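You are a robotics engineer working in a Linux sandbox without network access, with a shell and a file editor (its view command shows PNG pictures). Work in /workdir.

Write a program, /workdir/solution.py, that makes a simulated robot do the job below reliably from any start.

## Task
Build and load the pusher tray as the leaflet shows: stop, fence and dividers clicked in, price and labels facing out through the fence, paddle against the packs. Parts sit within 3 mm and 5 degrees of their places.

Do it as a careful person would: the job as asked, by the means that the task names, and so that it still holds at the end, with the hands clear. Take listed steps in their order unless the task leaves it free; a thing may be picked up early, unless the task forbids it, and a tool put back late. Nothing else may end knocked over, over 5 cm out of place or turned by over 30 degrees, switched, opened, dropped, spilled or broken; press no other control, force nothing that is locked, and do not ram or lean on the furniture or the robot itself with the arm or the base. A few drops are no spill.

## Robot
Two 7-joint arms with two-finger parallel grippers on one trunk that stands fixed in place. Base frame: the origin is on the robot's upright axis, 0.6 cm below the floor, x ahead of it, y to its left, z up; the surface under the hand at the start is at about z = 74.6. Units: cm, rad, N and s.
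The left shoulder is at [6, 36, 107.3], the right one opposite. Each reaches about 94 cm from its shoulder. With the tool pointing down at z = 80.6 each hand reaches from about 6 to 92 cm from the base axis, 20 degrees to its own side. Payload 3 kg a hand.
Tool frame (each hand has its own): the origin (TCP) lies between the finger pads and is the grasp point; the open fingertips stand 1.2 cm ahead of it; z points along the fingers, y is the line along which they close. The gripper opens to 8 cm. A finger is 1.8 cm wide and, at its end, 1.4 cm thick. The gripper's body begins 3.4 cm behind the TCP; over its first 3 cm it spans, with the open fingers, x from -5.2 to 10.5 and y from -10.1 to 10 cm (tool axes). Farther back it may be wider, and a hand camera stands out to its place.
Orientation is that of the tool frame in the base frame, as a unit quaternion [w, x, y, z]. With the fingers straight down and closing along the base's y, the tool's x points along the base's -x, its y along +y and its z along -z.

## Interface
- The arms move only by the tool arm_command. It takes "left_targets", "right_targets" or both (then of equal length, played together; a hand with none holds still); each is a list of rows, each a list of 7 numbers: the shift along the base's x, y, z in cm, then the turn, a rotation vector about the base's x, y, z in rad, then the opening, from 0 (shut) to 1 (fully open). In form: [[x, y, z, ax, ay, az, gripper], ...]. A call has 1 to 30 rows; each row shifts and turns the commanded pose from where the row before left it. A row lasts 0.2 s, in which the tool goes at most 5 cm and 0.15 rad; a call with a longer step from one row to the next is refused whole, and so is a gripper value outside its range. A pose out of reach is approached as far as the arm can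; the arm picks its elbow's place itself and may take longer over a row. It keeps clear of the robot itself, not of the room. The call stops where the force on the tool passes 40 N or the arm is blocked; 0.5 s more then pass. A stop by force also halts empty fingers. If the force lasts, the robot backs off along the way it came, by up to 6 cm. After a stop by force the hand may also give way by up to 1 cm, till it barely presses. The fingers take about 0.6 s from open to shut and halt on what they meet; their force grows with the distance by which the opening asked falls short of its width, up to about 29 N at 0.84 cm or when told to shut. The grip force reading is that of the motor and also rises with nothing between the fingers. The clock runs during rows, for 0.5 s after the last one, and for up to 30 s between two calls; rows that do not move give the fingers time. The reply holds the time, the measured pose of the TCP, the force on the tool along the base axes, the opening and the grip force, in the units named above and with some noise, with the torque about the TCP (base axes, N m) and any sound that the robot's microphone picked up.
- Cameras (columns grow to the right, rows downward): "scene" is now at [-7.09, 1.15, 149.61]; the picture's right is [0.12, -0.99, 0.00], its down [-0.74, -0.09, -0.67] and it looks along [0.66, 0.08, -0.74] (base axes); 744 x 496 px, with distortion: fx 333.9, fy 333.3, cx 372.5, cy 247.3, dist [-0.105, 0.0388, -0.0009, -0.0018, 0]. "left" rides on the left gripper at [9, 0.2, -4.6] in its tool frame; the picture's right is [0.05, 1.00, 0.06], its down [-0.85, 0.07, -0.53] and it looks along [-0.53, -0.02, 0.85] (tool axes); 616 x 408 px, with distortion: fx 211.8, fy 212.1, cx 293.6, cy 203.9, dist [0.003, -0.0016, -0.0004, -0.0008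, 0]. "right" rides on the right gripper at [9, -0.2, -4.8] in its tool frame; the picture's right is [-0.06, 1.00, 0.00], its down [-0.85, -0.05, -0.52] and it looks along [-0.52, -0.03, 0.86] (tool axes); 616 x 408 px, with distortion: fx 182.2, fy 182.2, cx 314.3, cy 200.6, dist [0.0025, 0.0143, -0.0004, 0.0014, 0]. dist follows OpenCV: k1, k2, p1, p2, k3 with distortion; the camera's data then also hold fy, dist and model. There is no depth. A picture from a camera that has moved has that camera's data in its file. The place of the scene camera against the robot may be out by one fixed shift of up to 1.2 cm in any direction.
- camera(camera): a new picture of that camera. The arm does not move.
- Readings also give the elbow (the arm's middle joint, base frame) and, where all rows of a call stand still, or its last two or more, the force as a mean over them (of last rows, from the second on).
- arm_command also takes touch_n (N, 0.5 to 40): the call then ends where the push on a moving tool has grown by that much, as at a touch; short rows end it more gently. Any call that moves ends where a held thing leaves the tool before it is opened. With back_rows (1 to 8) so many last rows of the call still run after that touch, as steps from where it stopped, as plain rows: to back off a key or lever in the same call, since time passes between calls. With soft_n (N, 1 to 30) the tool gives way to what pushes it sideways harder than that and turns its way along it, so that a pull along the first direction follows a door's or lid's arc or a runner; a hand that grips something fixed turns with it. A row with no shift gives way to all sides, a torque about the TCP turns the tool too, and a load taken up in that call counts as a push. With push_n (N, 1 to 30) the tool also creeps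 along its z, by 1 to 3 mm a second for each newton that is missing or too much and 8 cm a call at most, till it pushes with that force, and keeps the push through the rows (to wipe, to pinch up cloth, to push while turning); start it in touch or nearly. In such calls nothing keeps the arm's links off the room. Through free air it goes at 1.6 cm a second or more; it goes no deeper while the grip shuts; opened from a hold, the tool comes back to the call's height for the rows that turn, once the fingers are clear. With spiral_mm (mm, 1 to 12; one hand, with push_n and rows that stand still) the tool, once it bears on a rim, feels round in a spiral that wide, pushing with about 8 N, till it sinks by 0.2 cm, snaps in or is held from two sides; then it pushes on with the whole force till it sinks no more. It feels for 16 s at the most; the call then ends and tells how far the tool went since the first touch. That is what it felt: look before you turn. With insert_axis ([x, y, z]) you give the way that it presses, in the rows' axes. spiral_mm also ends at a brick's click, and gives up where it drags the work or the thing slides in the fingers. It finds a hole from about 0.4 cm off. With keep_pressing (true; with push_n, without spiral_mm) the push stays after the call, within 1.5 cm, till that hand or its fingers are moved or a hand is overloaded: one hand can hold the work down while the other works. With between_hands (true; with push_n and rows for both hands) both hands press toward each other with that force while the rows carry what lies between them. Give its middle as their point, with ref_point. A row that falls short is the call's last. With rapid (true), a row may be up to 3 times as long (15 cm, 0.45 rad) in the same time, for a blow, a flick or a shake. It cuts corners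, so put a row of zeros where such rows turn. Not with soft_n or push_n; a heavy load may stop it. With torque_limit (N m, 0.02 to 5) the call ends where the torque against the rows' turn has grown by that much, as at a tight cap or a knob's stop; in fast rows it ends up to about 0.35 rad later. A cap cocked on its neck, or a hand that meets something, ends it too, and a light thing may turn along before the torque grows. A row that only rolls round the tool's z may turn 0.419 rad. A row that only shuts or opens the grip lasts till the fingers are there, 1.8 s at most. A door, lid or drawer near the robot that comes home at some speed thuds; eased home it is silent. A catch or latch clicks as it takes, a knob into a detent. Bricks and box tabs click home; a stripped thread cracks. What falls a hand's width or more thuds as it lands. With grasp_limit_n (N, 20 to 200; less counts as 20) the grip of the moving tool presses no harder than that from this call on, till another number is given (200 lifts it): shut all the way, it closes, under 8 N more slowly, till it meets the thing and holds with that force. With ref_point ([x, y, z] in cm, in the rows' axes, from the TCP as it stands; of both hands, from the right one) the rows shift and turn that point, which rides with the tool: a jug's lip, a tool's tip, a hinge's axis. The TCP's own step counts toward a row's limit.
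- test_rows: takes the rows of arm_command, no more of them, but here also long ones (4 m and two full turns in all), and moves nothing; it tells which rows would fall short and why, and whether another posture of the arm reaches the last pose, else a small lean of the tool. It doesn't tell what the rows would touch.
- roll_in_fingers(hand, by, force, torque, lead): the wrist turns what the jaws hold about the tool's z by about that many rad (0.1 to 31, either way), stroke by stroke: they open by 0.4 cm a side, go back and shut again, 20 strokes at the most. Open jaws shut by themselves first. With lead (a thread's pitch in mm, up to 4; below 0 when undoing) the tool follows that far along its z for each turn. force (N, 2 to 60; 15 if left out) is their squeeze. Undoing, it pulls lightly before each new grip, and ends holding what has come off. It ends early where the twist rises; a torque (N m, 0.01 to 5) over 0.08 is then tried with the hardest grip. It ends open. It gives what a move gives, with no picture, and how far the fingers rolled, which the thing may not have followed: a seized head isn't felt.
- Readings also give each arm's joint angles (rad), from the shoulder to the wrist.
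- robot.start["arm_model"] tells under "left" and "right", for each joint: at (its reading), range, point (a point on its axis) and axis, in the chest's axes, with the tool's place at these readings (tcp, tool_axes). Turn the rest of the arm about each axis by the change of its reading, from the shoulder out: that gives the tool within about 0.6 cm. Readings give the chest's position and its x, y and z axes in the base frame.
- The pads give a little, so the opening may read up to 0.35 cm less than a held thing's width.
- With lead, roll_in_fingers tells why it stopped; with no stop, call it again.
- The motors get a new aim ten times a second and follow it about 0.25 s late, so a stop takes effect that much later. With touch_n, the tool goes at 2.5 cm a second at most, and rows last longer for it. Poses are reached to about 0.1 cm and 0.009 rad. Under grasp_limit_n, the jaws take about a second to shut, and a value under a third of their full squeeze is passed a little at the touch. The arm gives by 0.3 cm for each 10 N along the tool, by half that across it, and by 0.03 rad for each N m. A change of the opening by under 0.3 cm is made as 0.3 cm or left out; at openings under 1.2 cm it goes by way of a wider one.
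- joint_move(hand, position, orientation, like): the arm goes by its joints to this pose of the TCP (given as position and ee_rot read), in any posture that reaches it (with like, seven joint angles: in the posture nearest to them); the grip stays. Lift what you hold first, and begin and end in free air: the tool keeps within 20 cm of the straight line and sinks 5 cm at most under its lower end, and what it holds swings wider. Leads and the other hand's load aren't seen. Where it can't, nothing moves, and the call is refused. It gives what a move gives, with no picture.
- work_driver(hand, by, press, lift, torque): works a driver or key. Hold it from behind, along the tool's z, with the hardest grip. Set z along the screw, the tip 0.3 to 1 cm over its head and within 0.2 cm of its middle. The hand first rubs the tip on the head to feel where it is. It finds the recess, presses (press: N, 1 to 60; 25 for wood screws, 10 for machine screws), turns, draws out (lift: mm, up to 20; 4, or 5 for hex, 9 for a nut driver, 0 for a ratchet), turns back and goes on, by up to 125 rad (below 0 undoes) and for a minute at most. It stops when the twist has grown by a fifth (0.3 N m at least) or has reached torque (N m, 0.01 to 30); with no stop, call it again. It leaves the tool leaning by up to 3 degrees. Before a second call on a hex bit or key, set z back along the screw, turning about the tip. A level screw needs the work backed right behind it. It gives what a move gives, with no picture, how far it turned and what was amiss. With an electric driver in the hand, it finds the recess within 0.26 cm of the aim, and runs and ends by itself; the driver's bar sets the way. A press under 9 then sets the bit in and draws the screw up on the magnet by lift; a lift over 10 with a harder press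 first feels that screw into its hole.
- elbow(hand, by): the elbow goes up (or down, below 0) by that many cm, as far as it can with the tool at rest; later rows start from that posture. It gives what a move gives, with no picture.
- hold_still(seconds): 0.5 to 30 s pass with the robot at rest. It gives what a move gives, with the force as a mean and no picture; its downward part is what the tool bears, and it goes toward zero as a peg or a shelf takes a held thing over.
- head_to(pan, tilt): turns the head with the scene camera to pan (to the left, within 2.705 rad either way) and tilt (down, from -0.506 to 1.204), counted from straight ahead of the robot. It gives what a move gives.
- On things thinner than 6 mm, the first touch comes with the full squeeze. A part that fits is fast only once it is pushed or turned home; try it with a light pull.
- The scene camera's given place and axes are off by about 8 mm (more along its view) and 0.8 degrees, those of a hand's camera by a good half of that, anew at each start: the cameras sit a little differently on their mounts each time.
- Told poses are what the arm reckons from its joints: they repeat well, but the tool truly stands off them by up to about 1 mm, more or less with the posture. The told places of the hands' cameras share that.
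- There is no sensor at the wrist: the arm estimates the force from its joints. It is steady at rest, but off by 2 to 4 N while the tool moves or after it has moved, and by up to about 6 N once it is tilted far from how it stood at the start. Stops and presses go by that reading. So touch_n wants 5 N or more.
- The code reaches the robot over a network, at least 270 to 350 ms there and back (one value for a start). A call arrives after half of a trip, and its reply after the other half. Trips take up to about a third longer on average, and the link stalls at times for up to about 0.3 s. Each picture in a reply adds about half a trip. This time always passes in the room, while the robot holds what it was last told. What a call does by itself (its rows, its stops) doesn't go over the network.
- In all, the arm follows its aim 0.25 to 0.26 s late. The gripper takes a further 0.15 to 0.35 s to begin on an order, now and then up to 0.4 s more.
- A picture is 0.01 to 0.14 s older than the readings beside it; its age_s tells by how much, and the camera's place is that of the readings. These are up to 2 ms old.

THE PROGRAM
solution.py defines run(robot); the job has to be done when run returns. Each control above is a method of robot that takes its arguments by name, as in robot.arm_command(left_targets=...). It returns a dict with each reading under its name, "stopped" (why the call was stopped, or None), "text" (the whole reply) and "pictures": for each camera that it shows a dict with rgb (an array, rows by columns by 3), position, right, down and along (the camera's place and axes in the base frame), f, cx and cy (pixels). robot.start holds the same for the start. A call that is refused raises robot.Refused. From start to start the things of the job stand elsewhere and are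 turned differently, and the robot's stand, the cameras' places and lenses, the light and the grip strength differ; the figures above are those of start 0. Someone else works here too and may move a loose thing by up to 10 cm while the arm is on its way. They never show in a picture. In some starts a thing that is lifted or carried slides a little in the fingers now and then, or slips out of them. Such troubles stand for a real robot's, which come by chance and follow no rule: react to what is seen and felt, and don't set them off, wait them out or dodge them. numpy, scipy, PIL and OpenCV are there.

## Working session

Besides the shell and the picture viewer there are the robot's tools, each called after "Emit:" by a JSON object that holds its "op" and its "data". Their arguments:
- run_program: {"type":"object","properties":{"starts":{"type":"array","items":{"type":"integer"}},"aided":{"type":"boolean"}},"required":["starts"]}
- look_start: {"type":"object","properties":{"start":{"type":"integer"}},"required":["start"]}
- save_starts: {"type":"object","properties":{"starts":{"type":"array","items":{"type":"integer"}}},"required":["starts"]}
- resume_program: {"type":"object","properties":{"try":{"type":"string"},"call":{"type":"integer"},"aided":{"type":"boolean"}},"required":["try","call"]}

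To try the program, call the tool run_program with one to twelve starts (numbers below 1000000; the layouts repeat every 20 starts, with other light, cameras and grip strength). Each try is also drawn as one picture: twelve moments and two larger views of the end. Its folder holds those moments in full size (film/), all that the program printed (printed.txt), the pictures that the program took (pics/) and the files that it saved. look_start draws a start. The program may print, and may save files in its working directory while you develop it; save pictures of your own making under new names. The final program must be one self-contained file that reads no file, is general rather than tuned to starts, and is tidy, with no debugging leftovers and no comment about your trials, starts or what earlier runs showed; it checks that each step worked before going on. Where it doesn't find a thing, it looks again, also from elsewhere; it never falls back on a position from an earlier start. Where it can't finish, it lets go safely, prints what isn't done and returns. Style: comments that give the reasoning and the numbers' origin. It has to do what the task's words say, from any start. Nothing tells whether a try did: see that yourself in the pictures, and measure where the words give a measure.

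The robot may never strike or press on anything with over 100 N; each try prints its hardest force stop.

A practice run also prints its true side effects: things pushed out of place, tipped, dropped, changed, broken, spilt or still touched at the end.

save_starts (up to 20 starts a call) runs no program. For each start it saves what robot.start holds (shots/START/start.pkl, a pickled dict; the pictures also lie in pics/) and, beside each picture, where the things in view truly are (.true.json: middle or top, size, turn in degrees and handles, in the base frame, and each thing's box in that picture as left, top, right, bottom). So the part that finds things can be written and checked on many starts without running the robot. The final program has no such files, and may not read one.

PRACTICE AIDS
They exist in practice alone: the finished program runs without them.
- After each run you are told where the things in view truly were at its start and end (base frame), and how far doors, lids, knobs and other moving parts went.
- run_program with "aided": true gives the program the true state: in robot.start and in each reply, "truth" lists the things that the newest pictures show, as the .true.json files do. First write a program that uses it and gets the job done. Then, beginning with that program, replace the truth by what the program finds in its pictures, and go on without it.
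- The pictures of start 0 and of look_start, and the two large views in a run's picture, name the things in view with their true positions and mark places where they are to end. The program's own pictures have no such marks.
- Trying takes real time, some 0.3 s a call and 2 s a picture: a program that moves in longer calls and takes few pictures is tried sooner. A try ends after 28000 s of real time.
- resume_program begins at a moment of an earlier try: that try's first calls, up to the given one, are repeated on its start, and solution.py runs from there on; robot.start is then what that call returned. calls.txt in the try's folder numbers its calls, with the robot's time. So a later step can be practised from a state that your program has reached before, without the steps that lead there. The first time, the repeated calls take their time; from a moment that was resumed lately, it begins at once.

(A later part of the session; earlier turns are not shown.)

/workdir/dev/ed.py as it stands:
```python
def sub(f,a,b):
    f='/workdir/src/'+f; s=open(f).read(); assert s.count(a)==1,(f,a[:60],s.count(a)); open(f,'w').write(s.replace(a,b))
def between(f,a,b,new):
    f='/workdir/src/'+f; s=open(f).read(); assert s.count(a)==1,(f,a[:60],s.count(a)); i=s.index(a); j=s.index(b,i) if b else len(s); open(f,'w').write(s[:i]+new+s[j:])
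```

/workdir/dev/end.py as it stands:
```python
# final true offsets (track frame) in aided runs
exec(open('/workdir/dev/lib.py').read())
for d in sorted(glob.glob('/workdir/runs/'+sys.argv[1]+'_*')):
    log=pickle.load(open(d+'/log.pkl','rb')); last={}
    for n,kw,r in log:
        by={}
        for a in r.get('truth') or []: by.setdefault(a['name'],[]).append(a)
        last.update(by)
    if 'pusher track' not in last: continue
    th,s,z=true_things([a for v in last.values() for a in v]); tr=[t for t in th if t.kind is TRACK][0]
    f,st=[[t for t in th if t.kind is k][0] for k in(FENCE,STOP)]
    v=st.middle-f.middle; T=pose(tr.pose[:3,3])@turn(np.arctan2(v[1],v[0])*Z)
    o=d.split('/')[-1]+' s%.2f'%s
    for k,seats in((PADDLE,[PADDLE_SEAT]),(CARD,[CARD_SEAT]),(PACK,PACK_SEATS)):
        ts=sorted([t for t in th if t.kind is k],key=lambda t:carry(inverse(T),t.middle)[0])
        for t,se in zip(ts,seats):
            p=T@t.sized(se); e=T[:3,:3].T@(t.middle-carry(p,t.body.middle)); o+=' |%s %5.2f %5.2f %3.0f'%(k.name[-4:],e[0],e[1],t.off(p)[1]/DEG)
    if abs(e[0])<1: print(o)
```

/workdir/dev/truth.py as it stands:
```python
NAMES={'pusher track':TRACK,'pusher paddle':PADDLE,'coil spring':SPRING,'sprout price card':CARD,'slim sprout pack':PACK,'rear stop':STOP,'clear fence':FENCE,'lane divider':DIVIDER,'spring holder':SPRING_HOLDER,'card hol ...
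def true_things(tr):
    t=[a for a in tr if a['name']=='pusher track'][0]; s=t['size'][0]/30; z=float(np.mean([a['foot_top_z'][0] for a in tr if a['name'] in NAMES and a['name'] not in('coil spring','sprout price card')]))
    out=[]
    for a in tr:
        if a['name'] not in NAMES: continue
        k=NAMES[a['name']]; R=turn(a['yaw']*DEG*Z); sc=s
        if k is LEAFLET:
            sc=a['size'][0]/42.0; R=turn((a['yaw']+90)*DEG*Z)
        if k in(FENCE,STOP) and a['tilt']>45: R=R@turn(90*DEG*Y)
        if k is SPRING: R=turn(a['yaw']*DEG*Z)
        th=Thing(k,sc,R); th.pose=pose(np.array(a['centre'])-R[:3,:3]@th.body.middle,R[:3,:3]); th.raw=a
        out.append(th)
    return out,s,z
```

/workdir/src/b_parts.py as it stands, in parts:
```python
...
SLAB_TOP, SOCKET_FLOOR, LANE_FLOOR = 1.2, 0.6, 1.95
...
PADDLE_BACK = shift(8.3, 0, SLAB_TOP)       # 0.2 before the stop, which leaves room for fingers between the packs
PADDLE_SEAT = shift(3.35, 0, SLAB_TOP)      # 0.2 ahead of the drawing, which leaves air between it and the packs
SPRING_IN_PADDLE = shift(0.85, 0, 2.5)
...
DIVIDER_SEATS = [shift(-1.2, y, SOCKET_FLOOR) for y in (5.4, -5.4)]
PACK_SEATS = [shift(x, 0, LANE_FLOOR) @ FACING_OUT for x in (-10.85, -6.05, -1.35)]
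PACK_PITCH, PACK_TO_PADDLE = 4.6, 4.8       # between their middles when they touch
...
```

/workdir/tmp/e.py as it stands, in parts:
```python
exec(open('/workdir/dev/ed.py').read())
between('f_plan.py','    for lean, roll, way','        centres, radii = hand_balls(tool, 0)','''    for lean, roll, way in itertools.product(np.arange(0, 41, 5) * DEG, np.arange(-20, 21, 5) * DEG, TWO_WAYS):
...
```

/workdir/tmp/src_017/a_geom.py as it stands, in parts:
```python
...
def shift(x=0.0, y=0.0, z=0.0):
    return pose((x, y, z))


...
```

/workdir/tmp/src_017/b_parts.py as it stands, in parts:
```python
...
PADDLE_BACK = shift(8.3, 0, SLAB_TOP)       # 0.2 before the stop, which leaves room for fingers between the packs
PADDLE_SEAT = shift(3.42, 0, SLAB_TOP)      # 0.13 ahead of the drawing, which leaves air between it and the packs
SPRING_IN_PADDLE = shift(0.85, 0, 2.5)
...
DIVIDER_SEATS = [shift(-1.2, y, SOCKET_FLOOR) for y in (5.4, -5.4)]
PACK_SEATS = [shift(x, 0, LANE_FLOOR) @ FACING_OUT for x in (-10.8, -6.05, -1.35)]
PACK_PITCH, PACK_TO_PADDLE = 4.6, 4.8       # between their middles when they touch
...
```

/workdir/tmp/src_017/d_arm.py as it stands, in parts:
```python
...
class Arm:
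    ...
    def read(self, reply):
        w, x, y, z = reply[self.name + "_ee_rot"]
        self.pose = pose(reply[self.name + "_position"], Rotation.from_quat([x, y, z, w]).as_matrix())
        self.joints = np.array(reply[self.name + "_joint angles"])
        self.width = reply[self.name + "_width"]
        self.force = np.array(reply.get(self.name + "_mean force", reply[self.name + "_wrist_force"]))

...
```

Emit:
{"op": "run_program", "data": {"starts": [9,12,17,4,0,1,2,5,6,8,10], "aided": true}}

```text
start 9: the program ran to its end; ended at 1104 s after 628 calls; force stops 0; side effects: none; picture: runs/018_start9/film.png
truly, at the start (base frame, cm): pusher track middle [55.8, 5.5, 74.5], turned 80.0 degrees; pusher paddle middle [32.6, -15.1, 77.2], turned -15.0 degrees; coil spring middle [43.6, -21.5, 75.5], turned 60.0 degrees; sprout price card middle [63.3, 40.9, 76.7], turned 17.0 degrees; slim sprout pack middle [80.0, 27.9, 78.5], turned -164.0 degrees; slim sprout pack middle [66.5, 28.0, 78.5], turned -90.0 degrees; slim sprout pack middle [57.4, -22.5, 78.5], turned -48.0 degrees; rear stop middle [46.3, 33.4, 74.3], turned -156.0 degrees; clear fence middle [53.8, -35.2, 74.1], turned -131.0 degrees; lane divider middle [35.9, 15.3, 76.3], turned -99.0 degrees; lane divider middle [43.2, 11.3, 76.3], turned -103.0 degrees; spring holder middle [43.6, -21.5, 74.3], turned -120.0 degrees; leaflet middle [78.6, -7.2, 87.0], turned -100.0 degrees; card holder middle [63.3, 40.8, 74.3], turned 17.0 degrees
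truly, at the end (base frame, cm): pusher track middle [55.8, 5.5, 74.5], turned 80.0 degrees; pusher paddle middle [56.5, 9.1, 78.5], turned 80.0 degrees; coil spring middle [56.6, 9.8, 77.4], turned 81.0 degrees; sprout price card middle [53.2, -8.9, 78.4], turned -10.0 degrees; slim sprout pack middle [55.6, 4.1, 80.5], turned -10.0 degrees; slim sprout pack middle [54.7, -0.7, 80.5], turned -10.0 degrees; slim sprout pack middle [53.8, -5.8, 80.5], turned -10.0 degrees; rear stop middle [58.1, 17.8, 75.9], turned -100.0 degrees; clear fence middle [53.2, -8.9, 76.4], turned 80.0 degrees; lane divider middle [61.2, 3.2, 76.9], turned -100.0 degrees; lane divider middle [50.0, 5.3, 76.9], turned -100.0 degrees; lemon name plate middle [38.9, -91.7, 79.1], turned -100.0 degrees; kiwi name plate middle [43.8, -92.6, 80.2], turned -100.0 degrees; lime name plate middle [34.1, -90.9, 78.0], turned -100.0 degrees; avocado name plate middle [29.2, -90.0, 76.9], turned -100.0 degrees
The tray is built and loaded.

start 12: the program ran to its end; ended at 1171 s after 644 calls; force stops 0; side effects: none; picture: runs/018_start12/film.png
truly, at the start (base frame, cm): pusher track middle [54.5, -18.4, 75.7], turned -91.0 degrees; pusher paddle middle [59.2, -43.0, 78.3], turned -164.0 degrees; coil spring middle [47.5, -44.7, 76.7], turned 80.0 degrees; sprout price card middle [83.2, 9.3, 77.8], turned 171.0 degrees; slim sprout pack middle [59.7, 3.1, 79.4], turned 95.0 degrees; slim sprout pack middle [39.6, -33.7, 79.4], turned 82.0 degrees; slim sprout pack middle [59.4, 16.1, 79.4], turned 125.0 degrees; rear stop middle [41.6, 11.1, 75.5], turned -160.0 degrees; clear fence middle [54.6, -55.8, 75.3], turned -158.0 degrees; lane divider middle [36.3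, -11.7, 77.4], turned -87.0 degrees; lane divider middle [40.1, -9.5, 77.4], turned -84.0 degrees; spring holder middle [47.5, -44.7, 75.5], turned -100.0 degrees; card holder middle [83.2, 9.2, 75.5], turned 171.0 degrees; leaflet middle [80.3, -23.8, 88.9], turned -101.0 degrees
truly, at the end (base frame, cm): pusher track middle [54.6, -18.4, 75.7], turned -91.0 degrees; pusher paddle middle [54.5, -21.8, 79.4], turned -91.0 degrees; coil spring middle [54.6, -22.5, 78.4], turned 89.0 degrees; sprout price card middle [54.8, -4.8, 79.4], turned 180.0 degrees; slim sprout pack middle [54.7, -7.7, 81.3], turned 180.0 degrees; slim sprout pack middle [54.5, -17.1, 81.3], turned 179.0 degrees; slim sprout pack middle [54.7, -12.6, 81.3], turned 179.0 degrees; rear stop middle [54.4, -30.0, 77.0], turned -91.0 degrees; clear fence middle [54.8, -4.8, 77.5], turned 89.0 degrees; lane divider middle [49.3, -17.1, 78.0], turned -91.0 degrees; lane divider middle [59.9, -17.3, 78.0], turned -91.0 degrees; spring holder middle [47.4, -44.7, 75.5], turned -100.0 degrees; plum middle [58.1, 76.8, 77.7], turned -16.0 degrees; plum middle [64.9, 76.0, 77.7], turned 75.0 degrees
The tray is built and loaded.

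start 17: the program ran to its end; ended at 1825 s after 1035 calls; force stops 0; side effects: none; picture: runs/018_start17/film.png
truly, at the start (base frame, cm): pusher track middle [73.2, -13.0, 75.1], turned 76.0 degrees; pusher paddle middle [86.7, 16.7, 77.6], turned -80.0 degrees; coil spring middle [59.2, -35.1, 76.0], turned 48.0 degrees; sprout price card middle [50.3, -30.5, 77.1], turned -79.0 degrees; slim sprout pack middle [65.9, -42.2, 78.7], turned -143.0 degrees; slim sprout pack middle [72.6, 12.3, 78.7], turned -96.0 degrees; slim sprout pack middle [78.2, 35.2, 78.7], turned 133.0 degrees; rear stop middle [53.5, -57.7, 74.9], turned -96.0 degrees; clear fence middle [61.5, 9.0, 74.7], turned -21.0 degrees; lane divider middle [52.7, -11.6, 76.7], turned -93.0 degrees; lane divider middle [59.2, -10.4, 76.7], turned -83.0 degrees; card holder middle [50.1, -30.5, 74.9], turned -79.0 degrees; spring holder middle [59.2, -35.1, 74.9], turned -132.0 degrees; leaflet middle [96.7, -19.0, 88.3], turned -104.0 degrees
truly, at the end (base frame, cm): pusher track middle [73.2, -13.0, 75.1], turned 76.0 degrees; pusher paddle middle [74.0, -9.8, 78.7], turned 76.0 degrees; coil spring middle [74.2, -9.1, 77.8], turned 76.0 degrees; sprout price card middle [70.1, -25.8, 78.7], turned -14.0 degrees; slim sprout pack middle [72.9, -14.2, 80.6], turned -14.0 degrees; slim sprout pack middle [70.7, -23.0, 80.6], turned -14.0 degrees; slim sprout pack middle [71.8, -18.5, 80.6], turned -14.0 degrees; rear stop middle [75.9, -2.0, 76.4], turned 76.0 degrees; clear fence middle [70.0, -25.8, 76.8], turned 76.0 degrees; lane divider middle [77.9, -15.3, 77.3], turned -104.0 degrees; lane divider middle [67.9, -12.8, 77.3], turned -104.0 degrees
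The tray is built and loaded.

start 4: the program ran to its end; ended at 1122 s after 635 calls; force stops 0; side effects: none; picture: runs/018_start4/film.png
truly, at the start (base frame, cm): pusher track middle [57.0, -1.7, 75.8], turned -113.0 degrees; pusher paddle middle [69.8, 35.4, 78.6], turned 55.0 degrees; coil spring middle [48.3, -28.0, 76.9], turned 88.0 degrees; sprout price card middle [37.5, -23.7, 78.1], turned -110.0 degrees; slim sprout pack middle [74.9, 21.2, 79.8], turned 179.0 degrees; slim sprout pack middle [55.4, 23.2, 79.8], turned -138.0 degrees; slim sprout pack middle [62.1, -24.8, 79.8], turned -67.0 degrees; rear stop middle [48.2, -40.6, 75.6], turned -165.0 degrees; clear fence middle [41.3, 28.2, 75.4], turned 120.0 degrees; lane divider middle [36.8, 3.3, 77.6], turned -94.0 degrees; lane divider middle [43.7, 4.1, 77.6], turned -96.0 degrees; spring holder middle [48.3, -28.0, 75.6], turned -92.0 degrees; card holder middle [37.4, -23.7, 75.6], turned -110.0 degrees; leaflet middle [81.3, -9.0, 88.6], turned -92.0 degrees
truly, at the end (base frame, cm): pusher track middle [57.0, -1.7, 75.8], turned -113.0 degrees; pusher paddle middle [55.5, -5.2, 79.9], turned -114.0 degrees; coil spring middle [55.2, -5.9, 78.8], turned 66.0 degrees; sprout price card middle [62.9, 11.8, 79.8], turned 157.0 degrees; slim sprout pack middle [57.6, -0.5, 81.9], turned 156.0 degrees; slim sprout pack middle [61.6, 9.0, 81.9], turned 156.0 degrees; slim sprout pack middle [59.5, 4.1, 81.9], turned 156.0 degrees; rear stop middle [52.0, -13.4, 77.2], turned -113.0 degrees; clear fence middle [62.9, 11.9, 77.8], turned 67.0 degrees; lane divider middle [52.2, 1.8, 78.3], turned -113.0 degrees; lane divider middle [62.8, -2.8, 78.3], turned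 -113.0 degrees
The tray is built and loaded.

start 0: the program ran to its end; ended at 1321 s after 756 calls; force stops 0; side effects: none; picture: runs/018_start0/film.png
truly, at the start (base frame, cm): pusher track middle [60.4, -0.3, 75.6], turned -83.0 degrees; pusher paddle middle [78.4, -19.4, 78.1], turned 46.0 degrees; coil spring middle [63.2, -31.2, 76.6], turned 59.0 degrees; sprout price card middle [75.1, 23.2, 77.6], turned -34.0 degrees; slim sprout pack middle [50.5, -27.5, 79.3], turned 103.0 degrees; slim sprout pack middle [60.1, 25.0, 79.3], turned -77.0 degrees; slim sprout pack middle [45.5, 35.7, 79.3], turned -173.0 degrees; rear stop middle [78.8, -30.3, 75.4], turned -10.0 degrees; clear fence middle [44.3, 22.5, 75.2], turned -92.0 degrees; lane divider middle [44.7, -2.6, 77.3], turned -85.0 degrees; lane divider middle [49.3, -5.3, 77.3], turned -93.0 degrees; spring holder middle [63.2, -31.2, 75.4], turned -121.0 degrees; card holder middle [75.0, 23.1, 75.4], turned -34.0 degrees; leaflet middle [91.3, -6.2, 88.7], turned -76.0 degrees
truly, at the end (base frame, cm): pusher track middle [60.5, -0.3, 75.6], turned -83.0 degrees; pusher paddle middle [60.9, -3.8, 79.3], turned -83.0 degrees; coil spring middle [61.0, -4.5, 78.3], turned 97.0 degrees; sprout price card middle [58.9, 13.1, 79.2], turned -173.0 degrees; slim sprout pack middle [60.4, 0.9, 81.2], turned -173.0 degrees; slim sprout pack middle [59.2, 10.3, 81.2], turned -173.0 degrees; slim sprout pack middle [59.8, 5.4, 81.2], turned -173.0 degrees; rear stop middle [61.9, -11.8, 76.9], turned -83.0 degrees; clear fence middle [58.9, 13.1, 77.4], turned 97.0 degrees; lane divider middle [55.1, 0.2, 77.9], turned -83.0 degrees; lane divider middle [65.7, 1.5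, 77.9], turned -83.0 degrees; plum middle [36.9, 89.8, 77.6], turned 3.0 degrees; plum middle [43.6, 91.3, 77.6], turned 93.0 degrees
The tray is built and loaded.

start 1: the program ran to its end; ended at 977 s after 562 calls; force stops 0; side effects: none; picture: runs/018_start1/film.png
truly, at the start (base frame, cm): pusher track middle [44.3, -5.5, 74.1], turned -81.0 degrees; pusher paddle middle [63.8, -25.8, 76.7], turned -41.0 degrees; coil spring middle [41.6, -30.0, 75.1], turned 99.0 degrees; sprout price card middle [44.5, 21.4, 76.2], turned -74.0 degrees; slim sprout pack middle [56.7, 20.3, 77.8], turned 26.0 degrees; slim sprout pack middle [27.0, -22.2, 77.8], turned -92.0 degrees; slim sprout pack middle [54.1, 33.5, 77.8], turned -99.0 degrees; rear stop middle [52.4, -30.6, 73.9], turned 73.0 degrees; clear fence middle [38.5, 20.0, 73.7], turned 10.0 degrees; lane divider middle [27.5, -4.1, 75.8], turned -95.0 degrees; lane divider middle [32.4, -12.5, 75.8], turned -88.0 degrees; spring holder middle [41.6, -30.0, 73.9], turned -81.0 degrees; card holder middle [44.4, 21.3, 73.9], turned -74.0 degrees; leaflet middle [74.7, 6.3, 85.7], turned -97.0 degrees
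truly, at the end (base frame, cm): pusher track middle [44.3, -5.6, 74.1], turned -81.0 degrees; pusher paddle middle [44.9, -9.0, 77.8], turned -81.0 degrees; coil spring middle [45.0, -9.7, 76.8], turned 99.0 degrees; sprout price card middle [42.1, 7.7, 77.8], turned -171.0 degrees; slim sprout pack middle [44.1, -4.4, 79.7], turned -171.0 degrees; slim sprout pack middle [42.5, 4.9, 79.7], turned -171.0 degrees; slim sprout pack middle [43.3, 0.0, 79.7], turned -171.0 degrees; rear stop middle [46.2, -16.9, 75.4], turned -81.0 degrees; clear fence middle [42.1, 7.7, 75.9], turned 99.0 degrees; lane divider middle [38.9, -5.3, 76.4], turned -81.0 degrees; lane divider middle [49.3, -3.6, 76.4], turned -81.0 degrees; plum middle [40.7, 89.7, 76.1], turned -9.0 degrees; plum middle [47.5, 89.7, 76.1], turned 81.0 degrees
The tray is built and loaded.

start 2: the program ran to its end; ended at 1160 s after 618 calls; force stops 0; side effects: none; picture: runs/018_start2/film.png
truly, at the start (base frame, cm): pusher track middle [55.9, -15.9, 74.5], turned -109.0 degrees; pusher paddle middle [74.0, 26.7, 77.0], turned -111.0 degrees; coil spring middle [48.8, -38.5, 75.5], turned 89.0 degrees; sprout price card middle [58.8, -38.3, 76.6], turned 76.0 degrees; slim sprout pack middle [71.8, 5.0, 78.2], turned 64.0 degrees; slim sprout pack middle [54.7, 7.2, 78.2], turned -51.0 degrees; slim sprout pack middle [34.6, -30.9, 78.2], turned 78.0 degrees; rear stop middle [64.3, -46.1, 74.3], turned 111.0 degrees; clear fence middle [44.5, 6.9, 74.1], turned -59.0 degrees; lane divider middle [37.0, -12.0, 76.2], turned -86.0 degrees; lane divider middle [43.4, -15.5, 76.2], turned -108.0 degrees; spring holder middle [48.8, -38.5, 74.3], turned -91.0 degrees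; card holder middle [58.9, -38.4, 74.3], turned 76.0 degrees; leaflet middle [84.7, -22.9, 87.6], turned -96.0 degrees
truly, at the end (base frame, cm): pusher track middle [55.9, -15.8, 74.5], turned -109.0 degrees; pusher paddle middle [54.8, -19.1, 78.2], turned -109.0 degrees; coil spring middle [54.6, -19.8, 77.2], turned 71.0 degrees; sprout price card middle [60.2, -3.0, 78.1], turned 162.0 degrees; slim sprout pack middle [56.4, -14.6, 80.1], turned 161.0 degrees; slim sprout pack middle [59.2, -5.8, 80.1], turned 162.0 degrees; slim sprout pack middle [57.7, -10.3, 80.1], turned 161.0 degrees; rear stop middle [52.2, -26.8, 75.8], turned -108.0 degrees; clear fence middle [60.3, -3.0, 76.3], turned 72.0 degrees; lane divider middle [51.3, -13.0, 76.8], turned -109.0 degrees; lane divider middle [61.3, -16.4, 76.8], turned -109.0 degrees; plum middle [60.7, 78.1, 76.5], turned -16.0 degrees; spring holder middle [48.7, -38.5, 74.3], turned -90.0 degrees
The tray is built and loaded.

start 5: the program ran to its end; ended at 842 s after 447 calls; force stops 3, the hardest at 51 N; side effects: none; picture: runs/018_start5/film.png
truly, at the start (base frame, cm): pusher track middle [66.4, -9.7, 74.3], turned -75.0 degrees; pusher paddle middle [69.6, -30.8, 76.9], turned -145.0 degrees; coil spring middle [62.9, -35.7, 75.3], turned 103.0 degrees; sprout price card middle [55.4, 25.0, 76.4], turned 28.0 degrees; slim sprout pack middle [57.1, 14.2, 78.1], turned 128.0 degrees; slim sprout pack middle [49.9, -35.4, 78.1], turned 121.0 degrees; slim sprout pack middle [55.8, 35.0, 78.1], turned -124.0 degrees; rear stop middle [81.0, -44.0, 74.1], turned 157.0 degrees; clear fence middle [42.1, 16.5, 73.9], turned -79.0 degrees; lane divider middle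 [45.7, -10.5, 76.0], turned -86.0 degrees; lane divider middle [54.0, -4.1, 76.0], turned -80.0 degrees; card holder middle [55.4, 24.9, 74.1], turned 28.0 degrees; spring holder middle [62.9, -35.7, 74.1], turned -80.0 degrees
truly, at the end (base frame, cm): pusher track middle [66.2, 28.0, 76.5], turned 149.0 degrees; pusher paddle middle [64.2, 30.9, 80.1], turned 149.0 degrees; coil spring middle [63.4, 31.0, 79.1], turned -31.0 degrees; sprout price card middle [45.5, 24.8, 76.9], turned 93.0 degrees; slim sprout pack middle [60.7, 18.4, 75.6], turned 140.0 degrees; slim sprout pack middle [49.9, -35.4, 78.1], turned 121.0 degrees; slim sprout pack middle [33.2, 33.5, 75.6], turned -81.0 degrees; rear stop middle [81.0, -44.0, 74.1], turned 157.0 degrees; clear fence middle [78.6, 21.3, 78.3], turned -31.0 degrees; lane divider middle [45.7, -10.5, 76.0], turned -86.0 degrees; lane divider middle [50.5, -4.7, 73.8], turned -80.0 degrees; plum middle [41.3, 80.6, 76.3], turned 0.0 degrees; plum middle [48.0, 81.7, 76.3], turned 91.0 degrees; plum middle [46.8, 88.4, 76.3], turned -106.0 degrees
Not done: click the fence in; click the stop in; put the price card in; leave the card's h

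start 6: the program ran to its end; ended at 1784 s after 596 calls; force stops 0; side effects: pt pack1 on the floor; picture: runs/018_start6/film.png
truly, at the start (base frame, cm): pusher track middle [56.0, 1.2, 75.1], turned -81.0 degrees; pusher paddle middle [59.6, -26.7, 77.9], turned 53.0 degrees; coil spring middle [45.4, -30.8, 76.2], turned 90.0 degrees; sprout price card middle [52.7, 25.9, 77.4], turned -92.0 degrees; slim sprout pack middle [60.3, 24.8, 79.1], turned 93.0 degrees; slim sprout pack middle [34.5, -29.5, 79.1], turned -90.0 degrees; slim sprout pack middle [53.0, 39.8, 79.1], turned -60.0 degrees; rear stop middle [59.2, -36.0, 74.9], turned 40.0 degrees; clear fence middle [36.3, 19.7, 74.7], turned 153.0 degrees; lane divider middle [37.0, -9.1, 76.9], turned -95.0 degrees; lane divider middle [43.7, -0.3, 76.9], turned -85.0 degrees; spring holder middle [45.4, -30.8, 74.9], turned -90.0 degrees; card holder middle [52.5, 25.9, 74.9], turned -92.0 degrees; leaflet middle [81.0, 5.5, 87.1], turned -93.0 degrees
truly, at the end (base frame, cm): pusher track middle [56.0, 1.2, 75.1], turned -81.0 degrees; pusher paddle middle [56.6, -2.3, 79.2], turned -81.0 degrees; coil spring middle [45.4, -30.8, 76.2], turned 90.0 degrees; sprout price card middle [52.7, 25.9, 77.4], turned -92.0 degrees; slim sprout pack middle [60.3, 24.8, 79.1], turned 93.0 degrees; slim sprout pack middle [53.1, 37.9, 2.5], turned -82.0 degrees; slim sprout pack middle [53.0, 39.8, 79.1], turned -60.0 degrees; rear stop middle [59.2, -36.0, 74.9], turned 40.0 degrees; clear fence middle [36.3, 19.7, 74.7], turned 153.0 degrees; lane divider middle [37.0, -9.1, 76.9], turned -95.0 degrees; lane divider middle [43.7, -0.3, 76.9], turned -85.0 degrees
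Not done: put the spring in; click the fence in; click the stop in; put the price card in;

start 8: the program ran to its end; ended at 1011 s after 585 calls; force stops 0; side effects: none; picture: runs/018_start8/film.png
truly, at the start (base frame, cm): pusher track middle [51.4, 3.5, 74.0], turned -93.0 degrees; pusher paddle middle [60.3, -15.4, 76.4], turned -35.0 degrees; coil spring middle [50.5, -25.3, 74.9], turned 88.0 degrees; sprout price card middle [39.4, -25.3, 75.9], turned -120.0 degrees; slim sprout pack middle [74.4, 28.4, 77.5], turned 124.0 degrees; slim sprout pack middle [53.6, 25.0, 77.5], turned 88.0 degrees; slim sprout pack middle [60.0, 40.9, 77.5], turned 44.0 degrees; rear stop middle [38.9, 28.1, 73.8], turned 40.0 degrees; clear fence middle [58.1, -42.2, 73.6], turned 41.0 degrees; lane divider middle [34.5, 5.6, 75.6], turned -101.0 degrees; lane divider middle [39.8, 1.1, 75.6], turned -83.0 degrees; spring holder middle [50.5, -25.3, 73.8], turned -92.0 degrees; card holder middle [39.2, -25.2, 73.8], turned -120.0 degrees; leaflet middle [82.3, -3.4, 86.7], turned -98.0 degrees
truly, at the end (base frame, cm): pusher track middle [51.4, 3.5, 74.0], turned -93.0 degrees; pusher paddle middle [51.3, 0.3, 77.5], turned -94.0 degrees; coil spring middle [51.2, -0.3, 76.6], turned 86.0 degrees; sprout price card middle [52.1, 16.4, 77.5], turned 178.0 degrees; slim sprout pack middle [51.5, 5.0, 79.3], turned 175.0 degrees; slim sprout pack middle [51.9, 13.7, 79.3], turned 177.0 degrees; slim sprout pack middle [51.6, 9.3, 79.3], turned 175.0 degrees; rear stop middle [51.0, -7.5, 75.2], turned -93.0 degrees; clear fence middle [52.0, 16.4, 75.7], turned 88.0 degrees; lane divider middle [46.4, 4.9, 76.2], turned -93.0 degrees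; lane divider middle [56.5, 4.4, 76.2], turned 87.0 degrees
The tray is built and loaded.

start 10: the program ran to its end; ended at 1044 s after 596 calls; force stops 0; side effects: none; picture: runs/018_start10/film.png
truly, at the start (base frame, cm): pusher track middle [64.5, 7.7, 75.4], turned -86.0 degrees; pusher paddle middle [77.0, 27.0, 77.9], turned 5.0 degrees; coil spring middle [63.4, -25.2, 76.4], turned 84.0 degrees; sprout price card middle [62.9, 33.8, 77.4], turned -137.0 degrees; slim sprout pack middle [73.0, -17.0, 79.0], turned -135.0 degrees; slim sprout pack middle [55.7, 45.7, 79.0], turned -133.0 degrees; slim sprout pack middle [54.8, -19.0, 79.0], turned -65.0 degrees; rear stop middle [74.1, -36.8, 75.3], turned -112.0 degrees; clear fence middle [46.6, 23.4, 75.1], turned 100.0 degrees; lane divider middle [50.2, -2.9, 77.1], turned -97.0 degrees; lane divider middle [54.7, 3.0, 77.1], turned -89.0 degrees; spring holder middle [63.4, -25.2, 75.3], turned -96.0 degrees; card holder middle [63.0, 33.7, 75.3], turned -137.0 degrees
truly, at the end (base frame, cm): pusher track middle [64.5, 7.8, 75.4], turned -86.0 degrees; pusher paddle middle [64.7, 4.5, 79.1], turned -85.0 degrees; coil spring middle [64.7, 3.8, 78.1], turned 95.0 degrees; sprout price card middle [63.5, 20.8, 79.0], turned -176.0 degrees; slim sprout pack middle [63.7, 18.0, 80.9], turned -176.0 degrees; slim sprout pack middle [64.1, 13.4, 80.9], turned -175.0 degrees; slim sprout pack middle [64.4, 9.1, 80.9], turned -175.0 degrees; rear stop middle [65.3, -3.5, 76.7], turned 94.0 degrees; clear fence middle [63.5, 20.9, 77.2], turned 94.0 degrees; lane divider middle [59.2, 8.5, 77.7], turned -86.0 degrees; lane divider middle [69.5, 9.3, 77.7], turned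 -86.0 degrees
The tray is built and loaded.
```

```bash
cd /workdir && python - <<'E'
exec(open('dev/ed.py').read())
sub('b_parts.py','PADDLE_SEAT = shift(3.42, 0, SLAB_TOP)      # 0.13 ahead','PADDLE_SEAT = shift(3.35, 0, SLAB_TOP)      # 0.2 ahead')
sub('b_parts.py','(-10.8, -6.05, -1.35)','(-10.85, -6.05, -1.35)')
E
OMP_NUM_THREADS=1 python dev/end.py 018; grep '!!!' runs/018_*/notes.txt | grep -v 'built and' | sed 's/runs.018_//; s/.notes.txt//' | cut -c1-120 | awk '{k=$1; c[k]++; if(c[k]<=12) print}'
```

```text
018_start0 s0.98 |ddle  0.23 -0.02   0 |card  0.07  0.01   0 |pack -0.01 -0.02   0 |pack  0.21 -0.01   0 |pack  0.12  0.04   0
018_start1 s0.97 |ddle  0.19  0.03   0 |card -0.05  0.02   0 |pack -0.09 -0.05   0 |pack  0.20 -0.07   0 |pack  0.10  0.00   0
018_start10 s0.95 |ddle  0.11 -0.04   1 |card  0.12 -0.04   0 |pack  0.11 -0.05   0 |pack  0.15  0.01   1 |pack -0.02 -0.00   1
018_start12 s0.99 |ddle  0.10 -0.05   0 |card  0.01 -0.02   1 |pack  0.01 -0.07   1 |pack  0.17  0.01   0 |pack  0.03 -0.12   0
018_start17 s0.96 |ddle  0.09 -0.01   0 |card  0.03 -0.07   0 |pack  0.07  0.02   0 |pack  0.11  0.04   0 |pack  0.05  0.00   0
018_start2 s0.98 |ddle  0.20  0.02   0 |card  0.02 -0.05   1 |pack  0.10 -0.10   1 |pack  0.14 -0.07   0 |pack  0.03  0.09   0
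018_start4 s1.07 |ddle  0.21  0.01   1 |card  0.08  0.08   0 |pack -0.00 -0.01   1 |pack  0.18  0.00   1 |pack  0.11  0.08   1
018_start8 s0.94 |ddle  0.06  0.03   2 |card  0.01  0.16   0 |pack -0.05  0.07   1 |pack -0.14 -0.04   3 |pack -0.24  0.04   3
018_start9 s1.06 |ddle  0.12 -0.04   0 |card -0.00 -0.04   0 |pack  0.03 -0.07   0 |pack  0.12 -0.04   0 |pack  0.02 -0.06   0
start0: 153 !!! Trouble: stopped in row 3 (right hand): the held thing left the tool; the commanded pose is now the meas
start0: 507 !!! Trouble: the pack does not go into its seat
start0: 605 !!! Trouble: the pack is not in its seat
start12: 350 !!! Trouble: the divider did not click
start17: 165 !!! Trouble: stopped in row 3 (right hand): the held thing left the tool; the commanded pose is now the mea
start17: 228 !!! Trouble: there is no way to take the spring to its place as it lies
start17: 244 !!! Trouble: the fingers missed the spring
start17: 299 !!! Trouble: the spring is nowhere to be seen
start17: 351 !!! Trouble: the spring is nowhere to be seen
start17: 404 !!! Trouble: the spring is nowhere to be seen
start17: 445 !!! Trouble: the fingers missed the spring
start17: 502 !!! Trouble: the spring is nowhere to be seen
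start2:  61 !!! Trouble: stopped in row 4 (left hand): the held thing left the tool; the commanded pose is now the measu
start5: 236 !!! Trouble: the fence did not click
start5: 252 !!! Trouble: there is no way to take the fence to its place as it lies
start5: 268 !!! Trouble: there is no way to take the fence to its place as it lies
start5: 284 !!! Trouble: there is no way to take the fence to its place as it lies
start5: 300 !!! Trouble: there is no way to take the fence to its place as it lies
start5: 316 !!! Trouble: there is no way to take the fence to its place as it lies
start5: 358 !!! Trouble: the fence does not go into its seat
start5: 376 !!! Trouble: the fence is not to be made out in the fingers
start5: 388 !!! Trouble: the fence is not to be made out in the fingers
start5: 400 !!! Trouble: the fence is not to be made out in the fingers
start5: 416 !!! Not done: click the fence in; click the stop in; put the price card in; leave the card's holder where it
start6: 110 !!! Trouble: stopped in row 6 (left hand): the held thing left the tool; the commanded pose is now the measu
start6: 167 !!! Trouble: the pack is nowhere to be seen
start6: 220 !!! Trouble: the pack is nowhere to be seen
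start6: 273 !!! Trouble: the pack is nowhere to be seen
start6: 326 !!! Trouble: the pack is nowhere to be seen
start6: 379 !!! Trouble: the pack is nowhere to be seen
start6: 432 !!! Trouble: the pack is nowhere to be seen
start6: 485 !!! Trouble: the pack is nowhere to be seen
start6: 538 !!! Trouble: the pack is nowhere to be seen
start6: 591 !!! Trouble: the pack is nowhere to be seen
start6: 592 !!! Not done: put the spring in; click the fence in; click the stop in; put the price card in; leave the car
```

```bash
cd /workdir && sed -n '/STEP click_in/,$p' runs/018_start5/notes.txt | head -70 | cut -c1-120
```

```text
 126   253 STEP click_in               65.42
 126   253 plan     fence         10.88 -1.00 0.00 0.00
 133   271 confirm  fence         sup 0.70 moved 0.07 0.1 err(0.02 0.05 -0.08|180 t90) 0.86 1.00
 135   276 confirm  fence         sup 0.71 moved 0.02 0.2 err(0.02 0.04 -0.09|180 t90) 0.75 0.00
 138   283 grip     fence         0.00 4.40 4.47 -0.01 -0.07 -0.09
 147   299 load     fence         sup 0.80 moved 0.08 0.1 err(-0.04 -0.01 -0.03|120 t90) 0.80 0.00
 151   307 down     fence         0.05
 156   316 plan     fence         3.10 1.00 1.00 0.00
 161   326 confirm  fence         sup 0.67 moved 0.08 0.1 err(0.00 0.00 -0.01|120 t90) 0.68 0.00
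 163   330 confirm  fence         sup 0.71 moved 0.03 0.2 err(-0.02 0.02 -0.01|120 t90) 0.69 0.00
 166   340 grip     fence         0.00 1.22 1.22 -0.08 0.01 0.00
 175   359 confirm  track         sup 0.73 moved 0.08 0.2 err(0.05 -0.06 -0.07|0 t0) 0.83 0.00
 175   359 load     fence         sup 0.45 moved 0.28 0.8 err(1.60 0.59 -0.11|1 t0) 0.45 0.74
 184   374 lower    fence         0.00 -0.00 0.03 0.56
 186   380 wiggled  fence         -0.01 0.03 0.47
 195   391 lower    fence         0.12 0.01 -0.01 0.46
 197   398 wiggled  fence         -0.02 0.02 0.34
 202   407 reach    fence         0.48
 208   417 touch                  0.02 -0.03 0.42
 215   424 pressed  fence         0.00 -7.00 1.80 26.10 0.17 -0.32 -0.03
 217   427 reach    fence         0.53
 220   432 touch                  -0.04 -0.11 0.69
 220   432 pressed  fence         0.00 -2.70 -0.60 1.40 0.00 0.00 0.00
 222   435 reach    fence         0.22
 227   444 touch                  0.03 -0.06 0.16
 234   452 pressed  fence         0.00 -8.70 -0.20 28.50 0.27 -0.14 0.01
 236 !!! Trouble: the fence did not click
 244   468 search   fence         sup 0.79 mer 0.65 err(0.04 0.10 -0.08|175 t5) 
 244   468 reach    fence         18.63
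 249   488 touch                  0.02 -0.10 -0.09
 250   491 nudged   fence         0.00 14.00 0.00 -1.00 -1.20 3.30
 252 !!! Trouble: there is no way to take the fence to its place as it lies
 260   506 search   fence         sup 0.79 mer 0.66 err(0.01 0.02 -0.06|180 t0) 
 260   506 reach    fence         17.66
 265   526 touch                  0.01 -0.02 0.04
 266   528 nudged   fence         1.00 14.00 0.00 0.30 0.50 1.40
 268 !!! Trouble: there is no way to take the fence to its place as it lies
 276   542 search   fence         sup 0.79 mer 0.69 err(-0.02 0.08 -0.02|180 t0) 
 276   542 reach    fence         17.54
 281   561 touch                  0.06 -0.02 0.01
 282   563 nudged   fence         1.00 14.00 0.00 -2.00 -0.90 -2.20
 284 !!! Trouble: there is no way to take the fence to its place as it lies
 292   577 search   fence         sup 0.79 mer 0.69 err(-0.05 0.00 -0.06|179 t0) 
 292   577 reach    fence         17.38
 297   596 touch                  0.04 -0.00 0.02
 298   598 nudged   fence         1.00 14.00 0.00 0.90 1.40 0.40
 300 !!! Trouble: there is no way to take the fence to its place as it lies
 308   613 search   fence         sup 0.78 mer 0.67 err(-0.03 -0.00 -0.05|179 t0) 
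 308   613 reach    fence         17.09
 313   633 touch                  0.01 -0.01 -0.01
 314   637 nudged   fence         0.00 14.00 0.00 -3.50 -1.30 -1.10
 316 !!! Trouble: there is no way to take the fence to its place as it lies
 324   651 search   fence         sup 0.77 mer 0.74 err(0.05 -0.02 0.09|0 t0) 
 324   651 plan     fence         2.32 1.00 1.00 0.00
 326   662 STRAYED  pack          0.00
 326   662 confirm  fence         sup 0.83 moved 0.07 0.3 err(0.07 0.05 0.09|1 t0) 0.72 0.00
 334   674 search   pack          sup 0.63 mer 0.78 err(-0.00 -0.12 -0.03|180 t90) 
 334   674 plan     fence         1.16 1.00 1.00 0.00
 336   693 confirm  fence         sup 0.85 moved 0.19 0.1 err(-0.06 -0.09 0.09|1 t0) 0.75 0.00
 338   697 confirm  fence         sup 0.83 moved 0.05 0.1 err(-0.00 -0.10 0.08|1 t0) 0.74 0.00
 341   705 grip     fence         0.00 1.22 1.22 0.05 0.02 0.06
 347   714 confirm  track         sup 0.31 moved 0.21 0.3 err(0.16 -0.17 -2.47|1 t2) 0.59 0.00
 347   714 search   track         sup 0.34 mer 0.57 err(-4.42 5.27 -2.49|0 t2) 
 353   724 confirm  track         sup 0.41 moved 0.74 0.2 err(-0.08 0.40 -2.49|1 t12) 0.64 0.00
 353   724 load     fence         sup 0.61 moved 0.36 12.0 err(0.21 0.00 0.34|12 t11) 0.45 0.41
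 357   733 lower    fence         0.00 -0.01 0.10 1.50
 358 !!! Trouble: the fence does not go into its seat
 359   737 plan     fence         1.02 1.00 1.00 0.00
 368   754 confirm  track         sup 0.24 moved 9.44 0.7 err(5.51 -17.87 -4.48|179 t9) 0.27 0.00
 368   754 search   track         sup 0.18 mer -0.54 err(6.27 -1.86 -4.47|89 t9) 
```

```bash
cd /workdir && cat dev/lib.py dev/show.py dev/near.py dev/c.py dev/n.sh
```

```text
# dev helpers: load the sources, truth -> things
import glob,json,pickle,sys,time,os
for _f in sorted(glob.glob('/workdir/src/*.py')): exec(compile(open(_f).read(),_f,'exec'))
exec(open('/workdir/dev/truth.py').read())
np.set_printoptions(precision=2,suppress=True,linewidth=170)
def load_run(d):
    """-> arms, cams, views (each with .call,.state), log"""
    log=pickle.load(open(d+'/log.pkl','rb'))
    class R: start=log[0][2]
    arms=[Arm(R,n,None) for n in('left','right')]
    files=[f for f in sorted(glob.glob(d+'/pics/*.png'),key=lambda f:int(os.path.basename(f).split('_')[0])) if not os.path.basename(f).startswith('000')]
    pts=np.array([(x,y,74.2) for x in range(40,86,2) for y in range(-44,45,2)],float)
    cams={}; views=[]
    for i,(name,kw,r) in enumerate(log):
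        if 'left_position' in r: [a.read(r) for a in arms]
        if name=='camera':
            c=kw['camera']; f=files.pop(0); p=dict(r['pictures'][c],rgb=cv2.imread(f)[...,::-1])
            if c not in cams: cams[c]=Camera(c,p)
            v=View(cams[c],p,[(b[0][0],b[1]) for b in(a.balls(a.pose,a.joints,a.width) for a in arms)],pts); v.f=f; v.call=i; v.truth=r.get('truth'); v.tools=[a.pose for a in arms]; views.append(v)
    return arms,cams,views,log
def layout(n):
    T={}
    for f in glob.glob(f'/workdir/shots/{n%20}/pics/*.true.json'):
        for a in json.load(open(f))['things']: T[(a['name'],tuple(a['centre']))]=a
    return true_things(list(T.values()))
def crop(v,things,size=300,pad=14,gam=.7,dots=True):
    P=np.vstack([carry(t.pose,t.look.points[~t.look.hides(carry(inverse(t.pose),v.eye),t.look.points,-.01)]) for t in things]); u=v.project(P)
    u0=v.project(carry(things[0].pose,things[0].body.corners)); u0=np.clip(u0,0,v.camera.size)
    m=(u0.min(0)+u0.max(0))/2; k=size/((u0.max(0)-u0.min(0)).max()+2*pad)*(1 if v.camera.name=='scene' else -1)
    im=cv2.warpAffine(v.rgb[...,::-1],np.array([[k,0,size/2-k*m[0]],[0,k,size/2-k*m[1]]]),(size,size),flags=cv2.INTER_CUBIC); im=(255*np.clip(im*.6,0,1)**gam).astype(np.uint8)
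    if dots:
        for q in u: cv2.circle(im,tuple(np.round(np.clip(size/2+(q-m)*k,-9,999)).astype(int).tolist()),1 if size>350 else 0,(255,0,255),-1)
    return im
def sheet(ims,c,out='/workdir/tmp/m.png'):
    ims=list(ims)
    while len(ims)%c: ims.append(ims[0]*0)
    cv2.imwrite(out,np.vstack([np.hstack(ims[i:i+c]) for i in range(0,len(ims),c)]))
SURVEYS=sorted(glob.glob('/workdir/runs/00[78]_*'))
def start_of(d): return int(d.rstrip('/').split('start')[-1])
def calibrated(d):
    arms,cams,views,log=load_run(d); e,p,s=pickle.load(open('/workdir/tmp/cal.pkl','rb'))[d]
    for c in cams: cams[c].error=e[c]
    return views,Thing(TRACK,s,p)
def note(*a): pass
KINDS={k.name:k for k in globals().copy().values() if isinstance(k,Kind)}
class Replay:
    """rebuild room/eyes of a run at a call number"""
    def __init__(s,d):
        s.d=d=glob.glob('/workdir/runs/'+d.replace(':','_start'))[0] if not os.path.isdir(d) else d
        s.log=pickle.load(open(d+'/log.pkl','rb')); s.states=pickle.load(open(d+'/states.pkl','rb'))
        s.calls=[l for l in s.log if l[0]!='test_rows']
        fs=[f for f in sorted(glob.glob(d+'/pics/*.png'),key=lambda f:int(os.path.basename(f).split('_')[0])) if not os.path.basename(f).startswith('000_')]
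        s.files=dict(zip([i for i,l in enumerate(s.calls) if l[0]=='camera'],fs))
        s.start=dict(s.log[0][2]); s.start['pictures']={n:dict(p,rgb=cv2.imread(f'{d}/pics/000_{n}.png')[...,::-1]) for n,p in s.start['pictures'].items()}
        s.job=Job(s); s.room,s.eyes=s.job.room,s.job.eyes
    def camera(s,camera):
        return {'pictures':{camera:dict(s.calls[s.n][2]['pictures'][camera],rgb=cv2.imread(s.files[s.n])[...,::-1])}}
    def arms_at(s,n):
        r=[l[2] for l in s.calls[:n+1] if 'left_position' in l[2]][-1]
        for a in s.room.arms: a.read(r); a.aim=a.pose; a.opening=a.width
    def at(s,n,after=False,st=None):
        st=(st or next((x for x in s.states if x[1]>=n+after),s.states[-1]))[4]; R=s.room
        R.things=[Thing(KINDS[k],sc,p) for k,sc,p,b in st['things']]
        for t,x in zip(R.things,st['things']): t.base=None if x[3] is None else R.things[x[3]]
        R.table,R.footing,R.unseen=st['table'],st['footing'],st['unseen']
        for k,e in st['cams'].items(): s.eyes.cameras[k].error=e
        s.arms_at(n)
        for a,(l,h,g,aim,o) in zip(R.arms,st['arms']):
            a.load=None if l is None else R.things[l]; a.hold=h; a.gripped=g
            if a.load: R.move(a.load,a.pose@h)
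        s.job.seats={R.things[i]:v for i,v in st['seats'].items()}
        return R
    def view(s,n):
        s.n=n; s.arms_at(n); c=s.calls[n][1]['camera']
        v=s.eyes.picture(None if c=='scene' else s.room.arms[c=='right']); v.truth=s.calls[n][2].get('truth'); return v
def edge_crop(v,t,others,size=300,reach=3,pad=14):
    """dots: green found, red not"""
    e=Edges(v,t,others,reach); u0=np.clip(v.project(carry(t.pose,t.body.corners)),0,v.camera.size)
    m=(u0.min(0)+u0.max(0))/2; k=size/((u0.max(0)-u0.min(0)).max()+2*pad)*(1 if v.camera.name=='scene' else -1)
    im=crop(v,[t],size,pad,dots=False)
    if len(e.miss):
        for q,mi,w in zip(v.project(e.points),e.miss,e.weight): cv2.circle(im,tuple(np.round(np.clip(size/2+(q-m)*k,-9,999)).astype(int).tolist()),1,(0,255,0) if w*np.exp(-(mi/.8)**2)>.4 else (255,0,255),-1)
    return im
def survey_views(r):
    end=[x[1] for x in r.states if x[2]=='survey']; end=end[0] if end else len(r.calls)-1
    R=r.at(end,st=next((x for x in r.states if x[2]=='survey'),None)); ns=[n for n in range(end+1) if r.calls[n][0]=='camera' and r.calls[n][1]['camera']!='scene']
    vs=[r.view(n) for n in ns]
    for v,n in zip(vs,ns): v.n=n
    T={}
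    for v in vs:
        for a in v.truth or []: T[(a['name'],tuple(np.round(np.array(a['centre'])/2)))]=a
    return R,vs,(true_things(list(T.values()))[0] if T else None)
def any_survey(d):
    """views, track, true things"""
    if not os.path.exists(d+'/states.pkl'):
        vs,tr=calibrated(d); T={}
        for v in vs:
            for a in v.truth or []: T[(a['name'],tuple(np.round(np.array(a['centre'])/2)))]=a
        return [v for v in vs if v.camera.name!='scene'],tr,true_things(list(T.values()))[0]
    R,vs,tr=survey_views(Replay(d)); return vs[:16],R.track,tr
ALL=SURVEYS+sorted(glob.glob('/workdir/runs/01[1-9]_*'))
def pmap(f,xs):
    from multiprocessing import Pool
    cv2.setNumThreads(0)
    with Pool(2) as p: yield from p.imap(f,xs)
# show.py RUN:START kind call[,call..] [kind calls ...]  -> overlays of the state after these calls
exec(open('/workdir/dev/lib.py').read())
os.path.exists("/workdir/tmp/m.png") and os.remove("/workdir/tmp/m.png"); ims=[]; a=sys.argv[1:]
while a:
    if ':' in a[0]: r=Replay(a.pop(0))
    kind,calls=a.pop(0),[int(x) for x in a.pop(0).split(',')]
    calls=[n for n in calls if r.calls[n][0]=="camera"]; R=r.at(calls[-1],True); vs=[r.view(n) for n in calls]
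    st=[x for x in r.states if x[1]>=calls[-1] and x[3] is not None and R.things[x[3]].kind.name.endswith(kind)]
    t=R.things[st[0][3]] if st else [t for t in R.things if t.kind.name.endswith(kind)][0]
    if st and len(st[0])>5 and st[0][5] is not None: t.pose=st[0][5]
    fit({t.moved(t.pose):spread(0,0)},vs,[o for o in R.things if o is not t],(2,))
    for n,v in zip(calls,vs):
        im=edge_crop(v,t,R.things,pad=int(os.environ.get('PAD',14))); cv2.putText(im,'%s %d'%(r.d.split('start')[-1],n),(3,14),0,.5,(255,255,0),1); ims.append(im)
sheet(ims,min(4,len(ims)))
# near.py RUN:START name from to [size] : plain crops round the true place of a thing in each picture
exec(open('/workdir/dev/lib.py').read())
a=sys.argv[1:]; ims=[]
while a:
    r=Replay(a.pop(0)); name=a.pop(0); lo,hi=int(a.pop(0)),int(a.pop(0)); R=r.at(hi,True)
    st=[x for x in r.states if x[1]>=lo and x[3] is not None and name in R.things[x[3]].kind.name]; me=R.things[st[0][3]]
    for n in range(lo,hi+1):
        if r.calls[n][0]!='camera': continue
        v=r.view(n); c=[x for x in v.truth or [] if NAMES.get(x['name']) is me.kind]
        if c: x=min(c,key=lambda x:np.linalg.norm(me.middle-x['centre'])); at=np.array(x['centre']); print(n,x['centre'],x['size'],x['yaw'],x['tilt'],x['foot_top_z'],round(R.table,2))
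        elif v.truth: continue
        else: at=me.middle
        im=crop(v,[me.moved(pose(at-me.middle)@me.pose)],int(os.environ.get('S',300)),int(os.environ.get('PAD',20)),dots=False); cv2.putText(im,'%s %d'%(r.d.split('start')[-1],n),(3,14),0,.5,(255,255,0),1); ims.append(im)
sheet(ims,min(int(os.environ.get('C',4)),len(ims)))
# c.py RUN:START hand from to
import pickle,sys,glob,numpy as np
np.set_printoptions(precision=2,suppress=True,linewidth=170)
d='/workdir/runs/'+sys.argv[1].replace(':','_start'); h={'l':'left','r':'right'}[sys.argv[2]]
calls=[l for l in pickle.load(open(d+'/log.pkl','rb')) if l[0]!='test_rows']
r=list(map(int,sys.argv[3:]))
for a,b in zip(r[::2],r[1::2]):
  for i in range(a,min(b+1,len(calls))):
    n,kw,x=calls[i]
    if n=='camera': print(i,'cam',kw['camera']); continue
    if 'refused' in x: print(i,n,x); continue
    if kw.get('hand',h)!=h or n=='arm_command' and h+'_targets' not in kw: continue
    print(i,n[:5],len(kw.get(h+'_targets',[])),x['time'],np.array(x[h+'_position']),'w',x[h+'_width'],'g',x[h+'_grip_force'],'F',np.array(x[h+'_wrist_force']),(x['stopped'] or '')[22:60],x.get('heard') or '')
#!/bin/sh
# n.sh RUN:START from to
awk -v a=$2 -v b=$3 '$1>=a && $1<=b' /workdir/runs/$(echo $1 | sed 's/:/_start/')/notes.txt | grep -v -e strayed | sed 's/  */ /g' | cut -c1-150
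```

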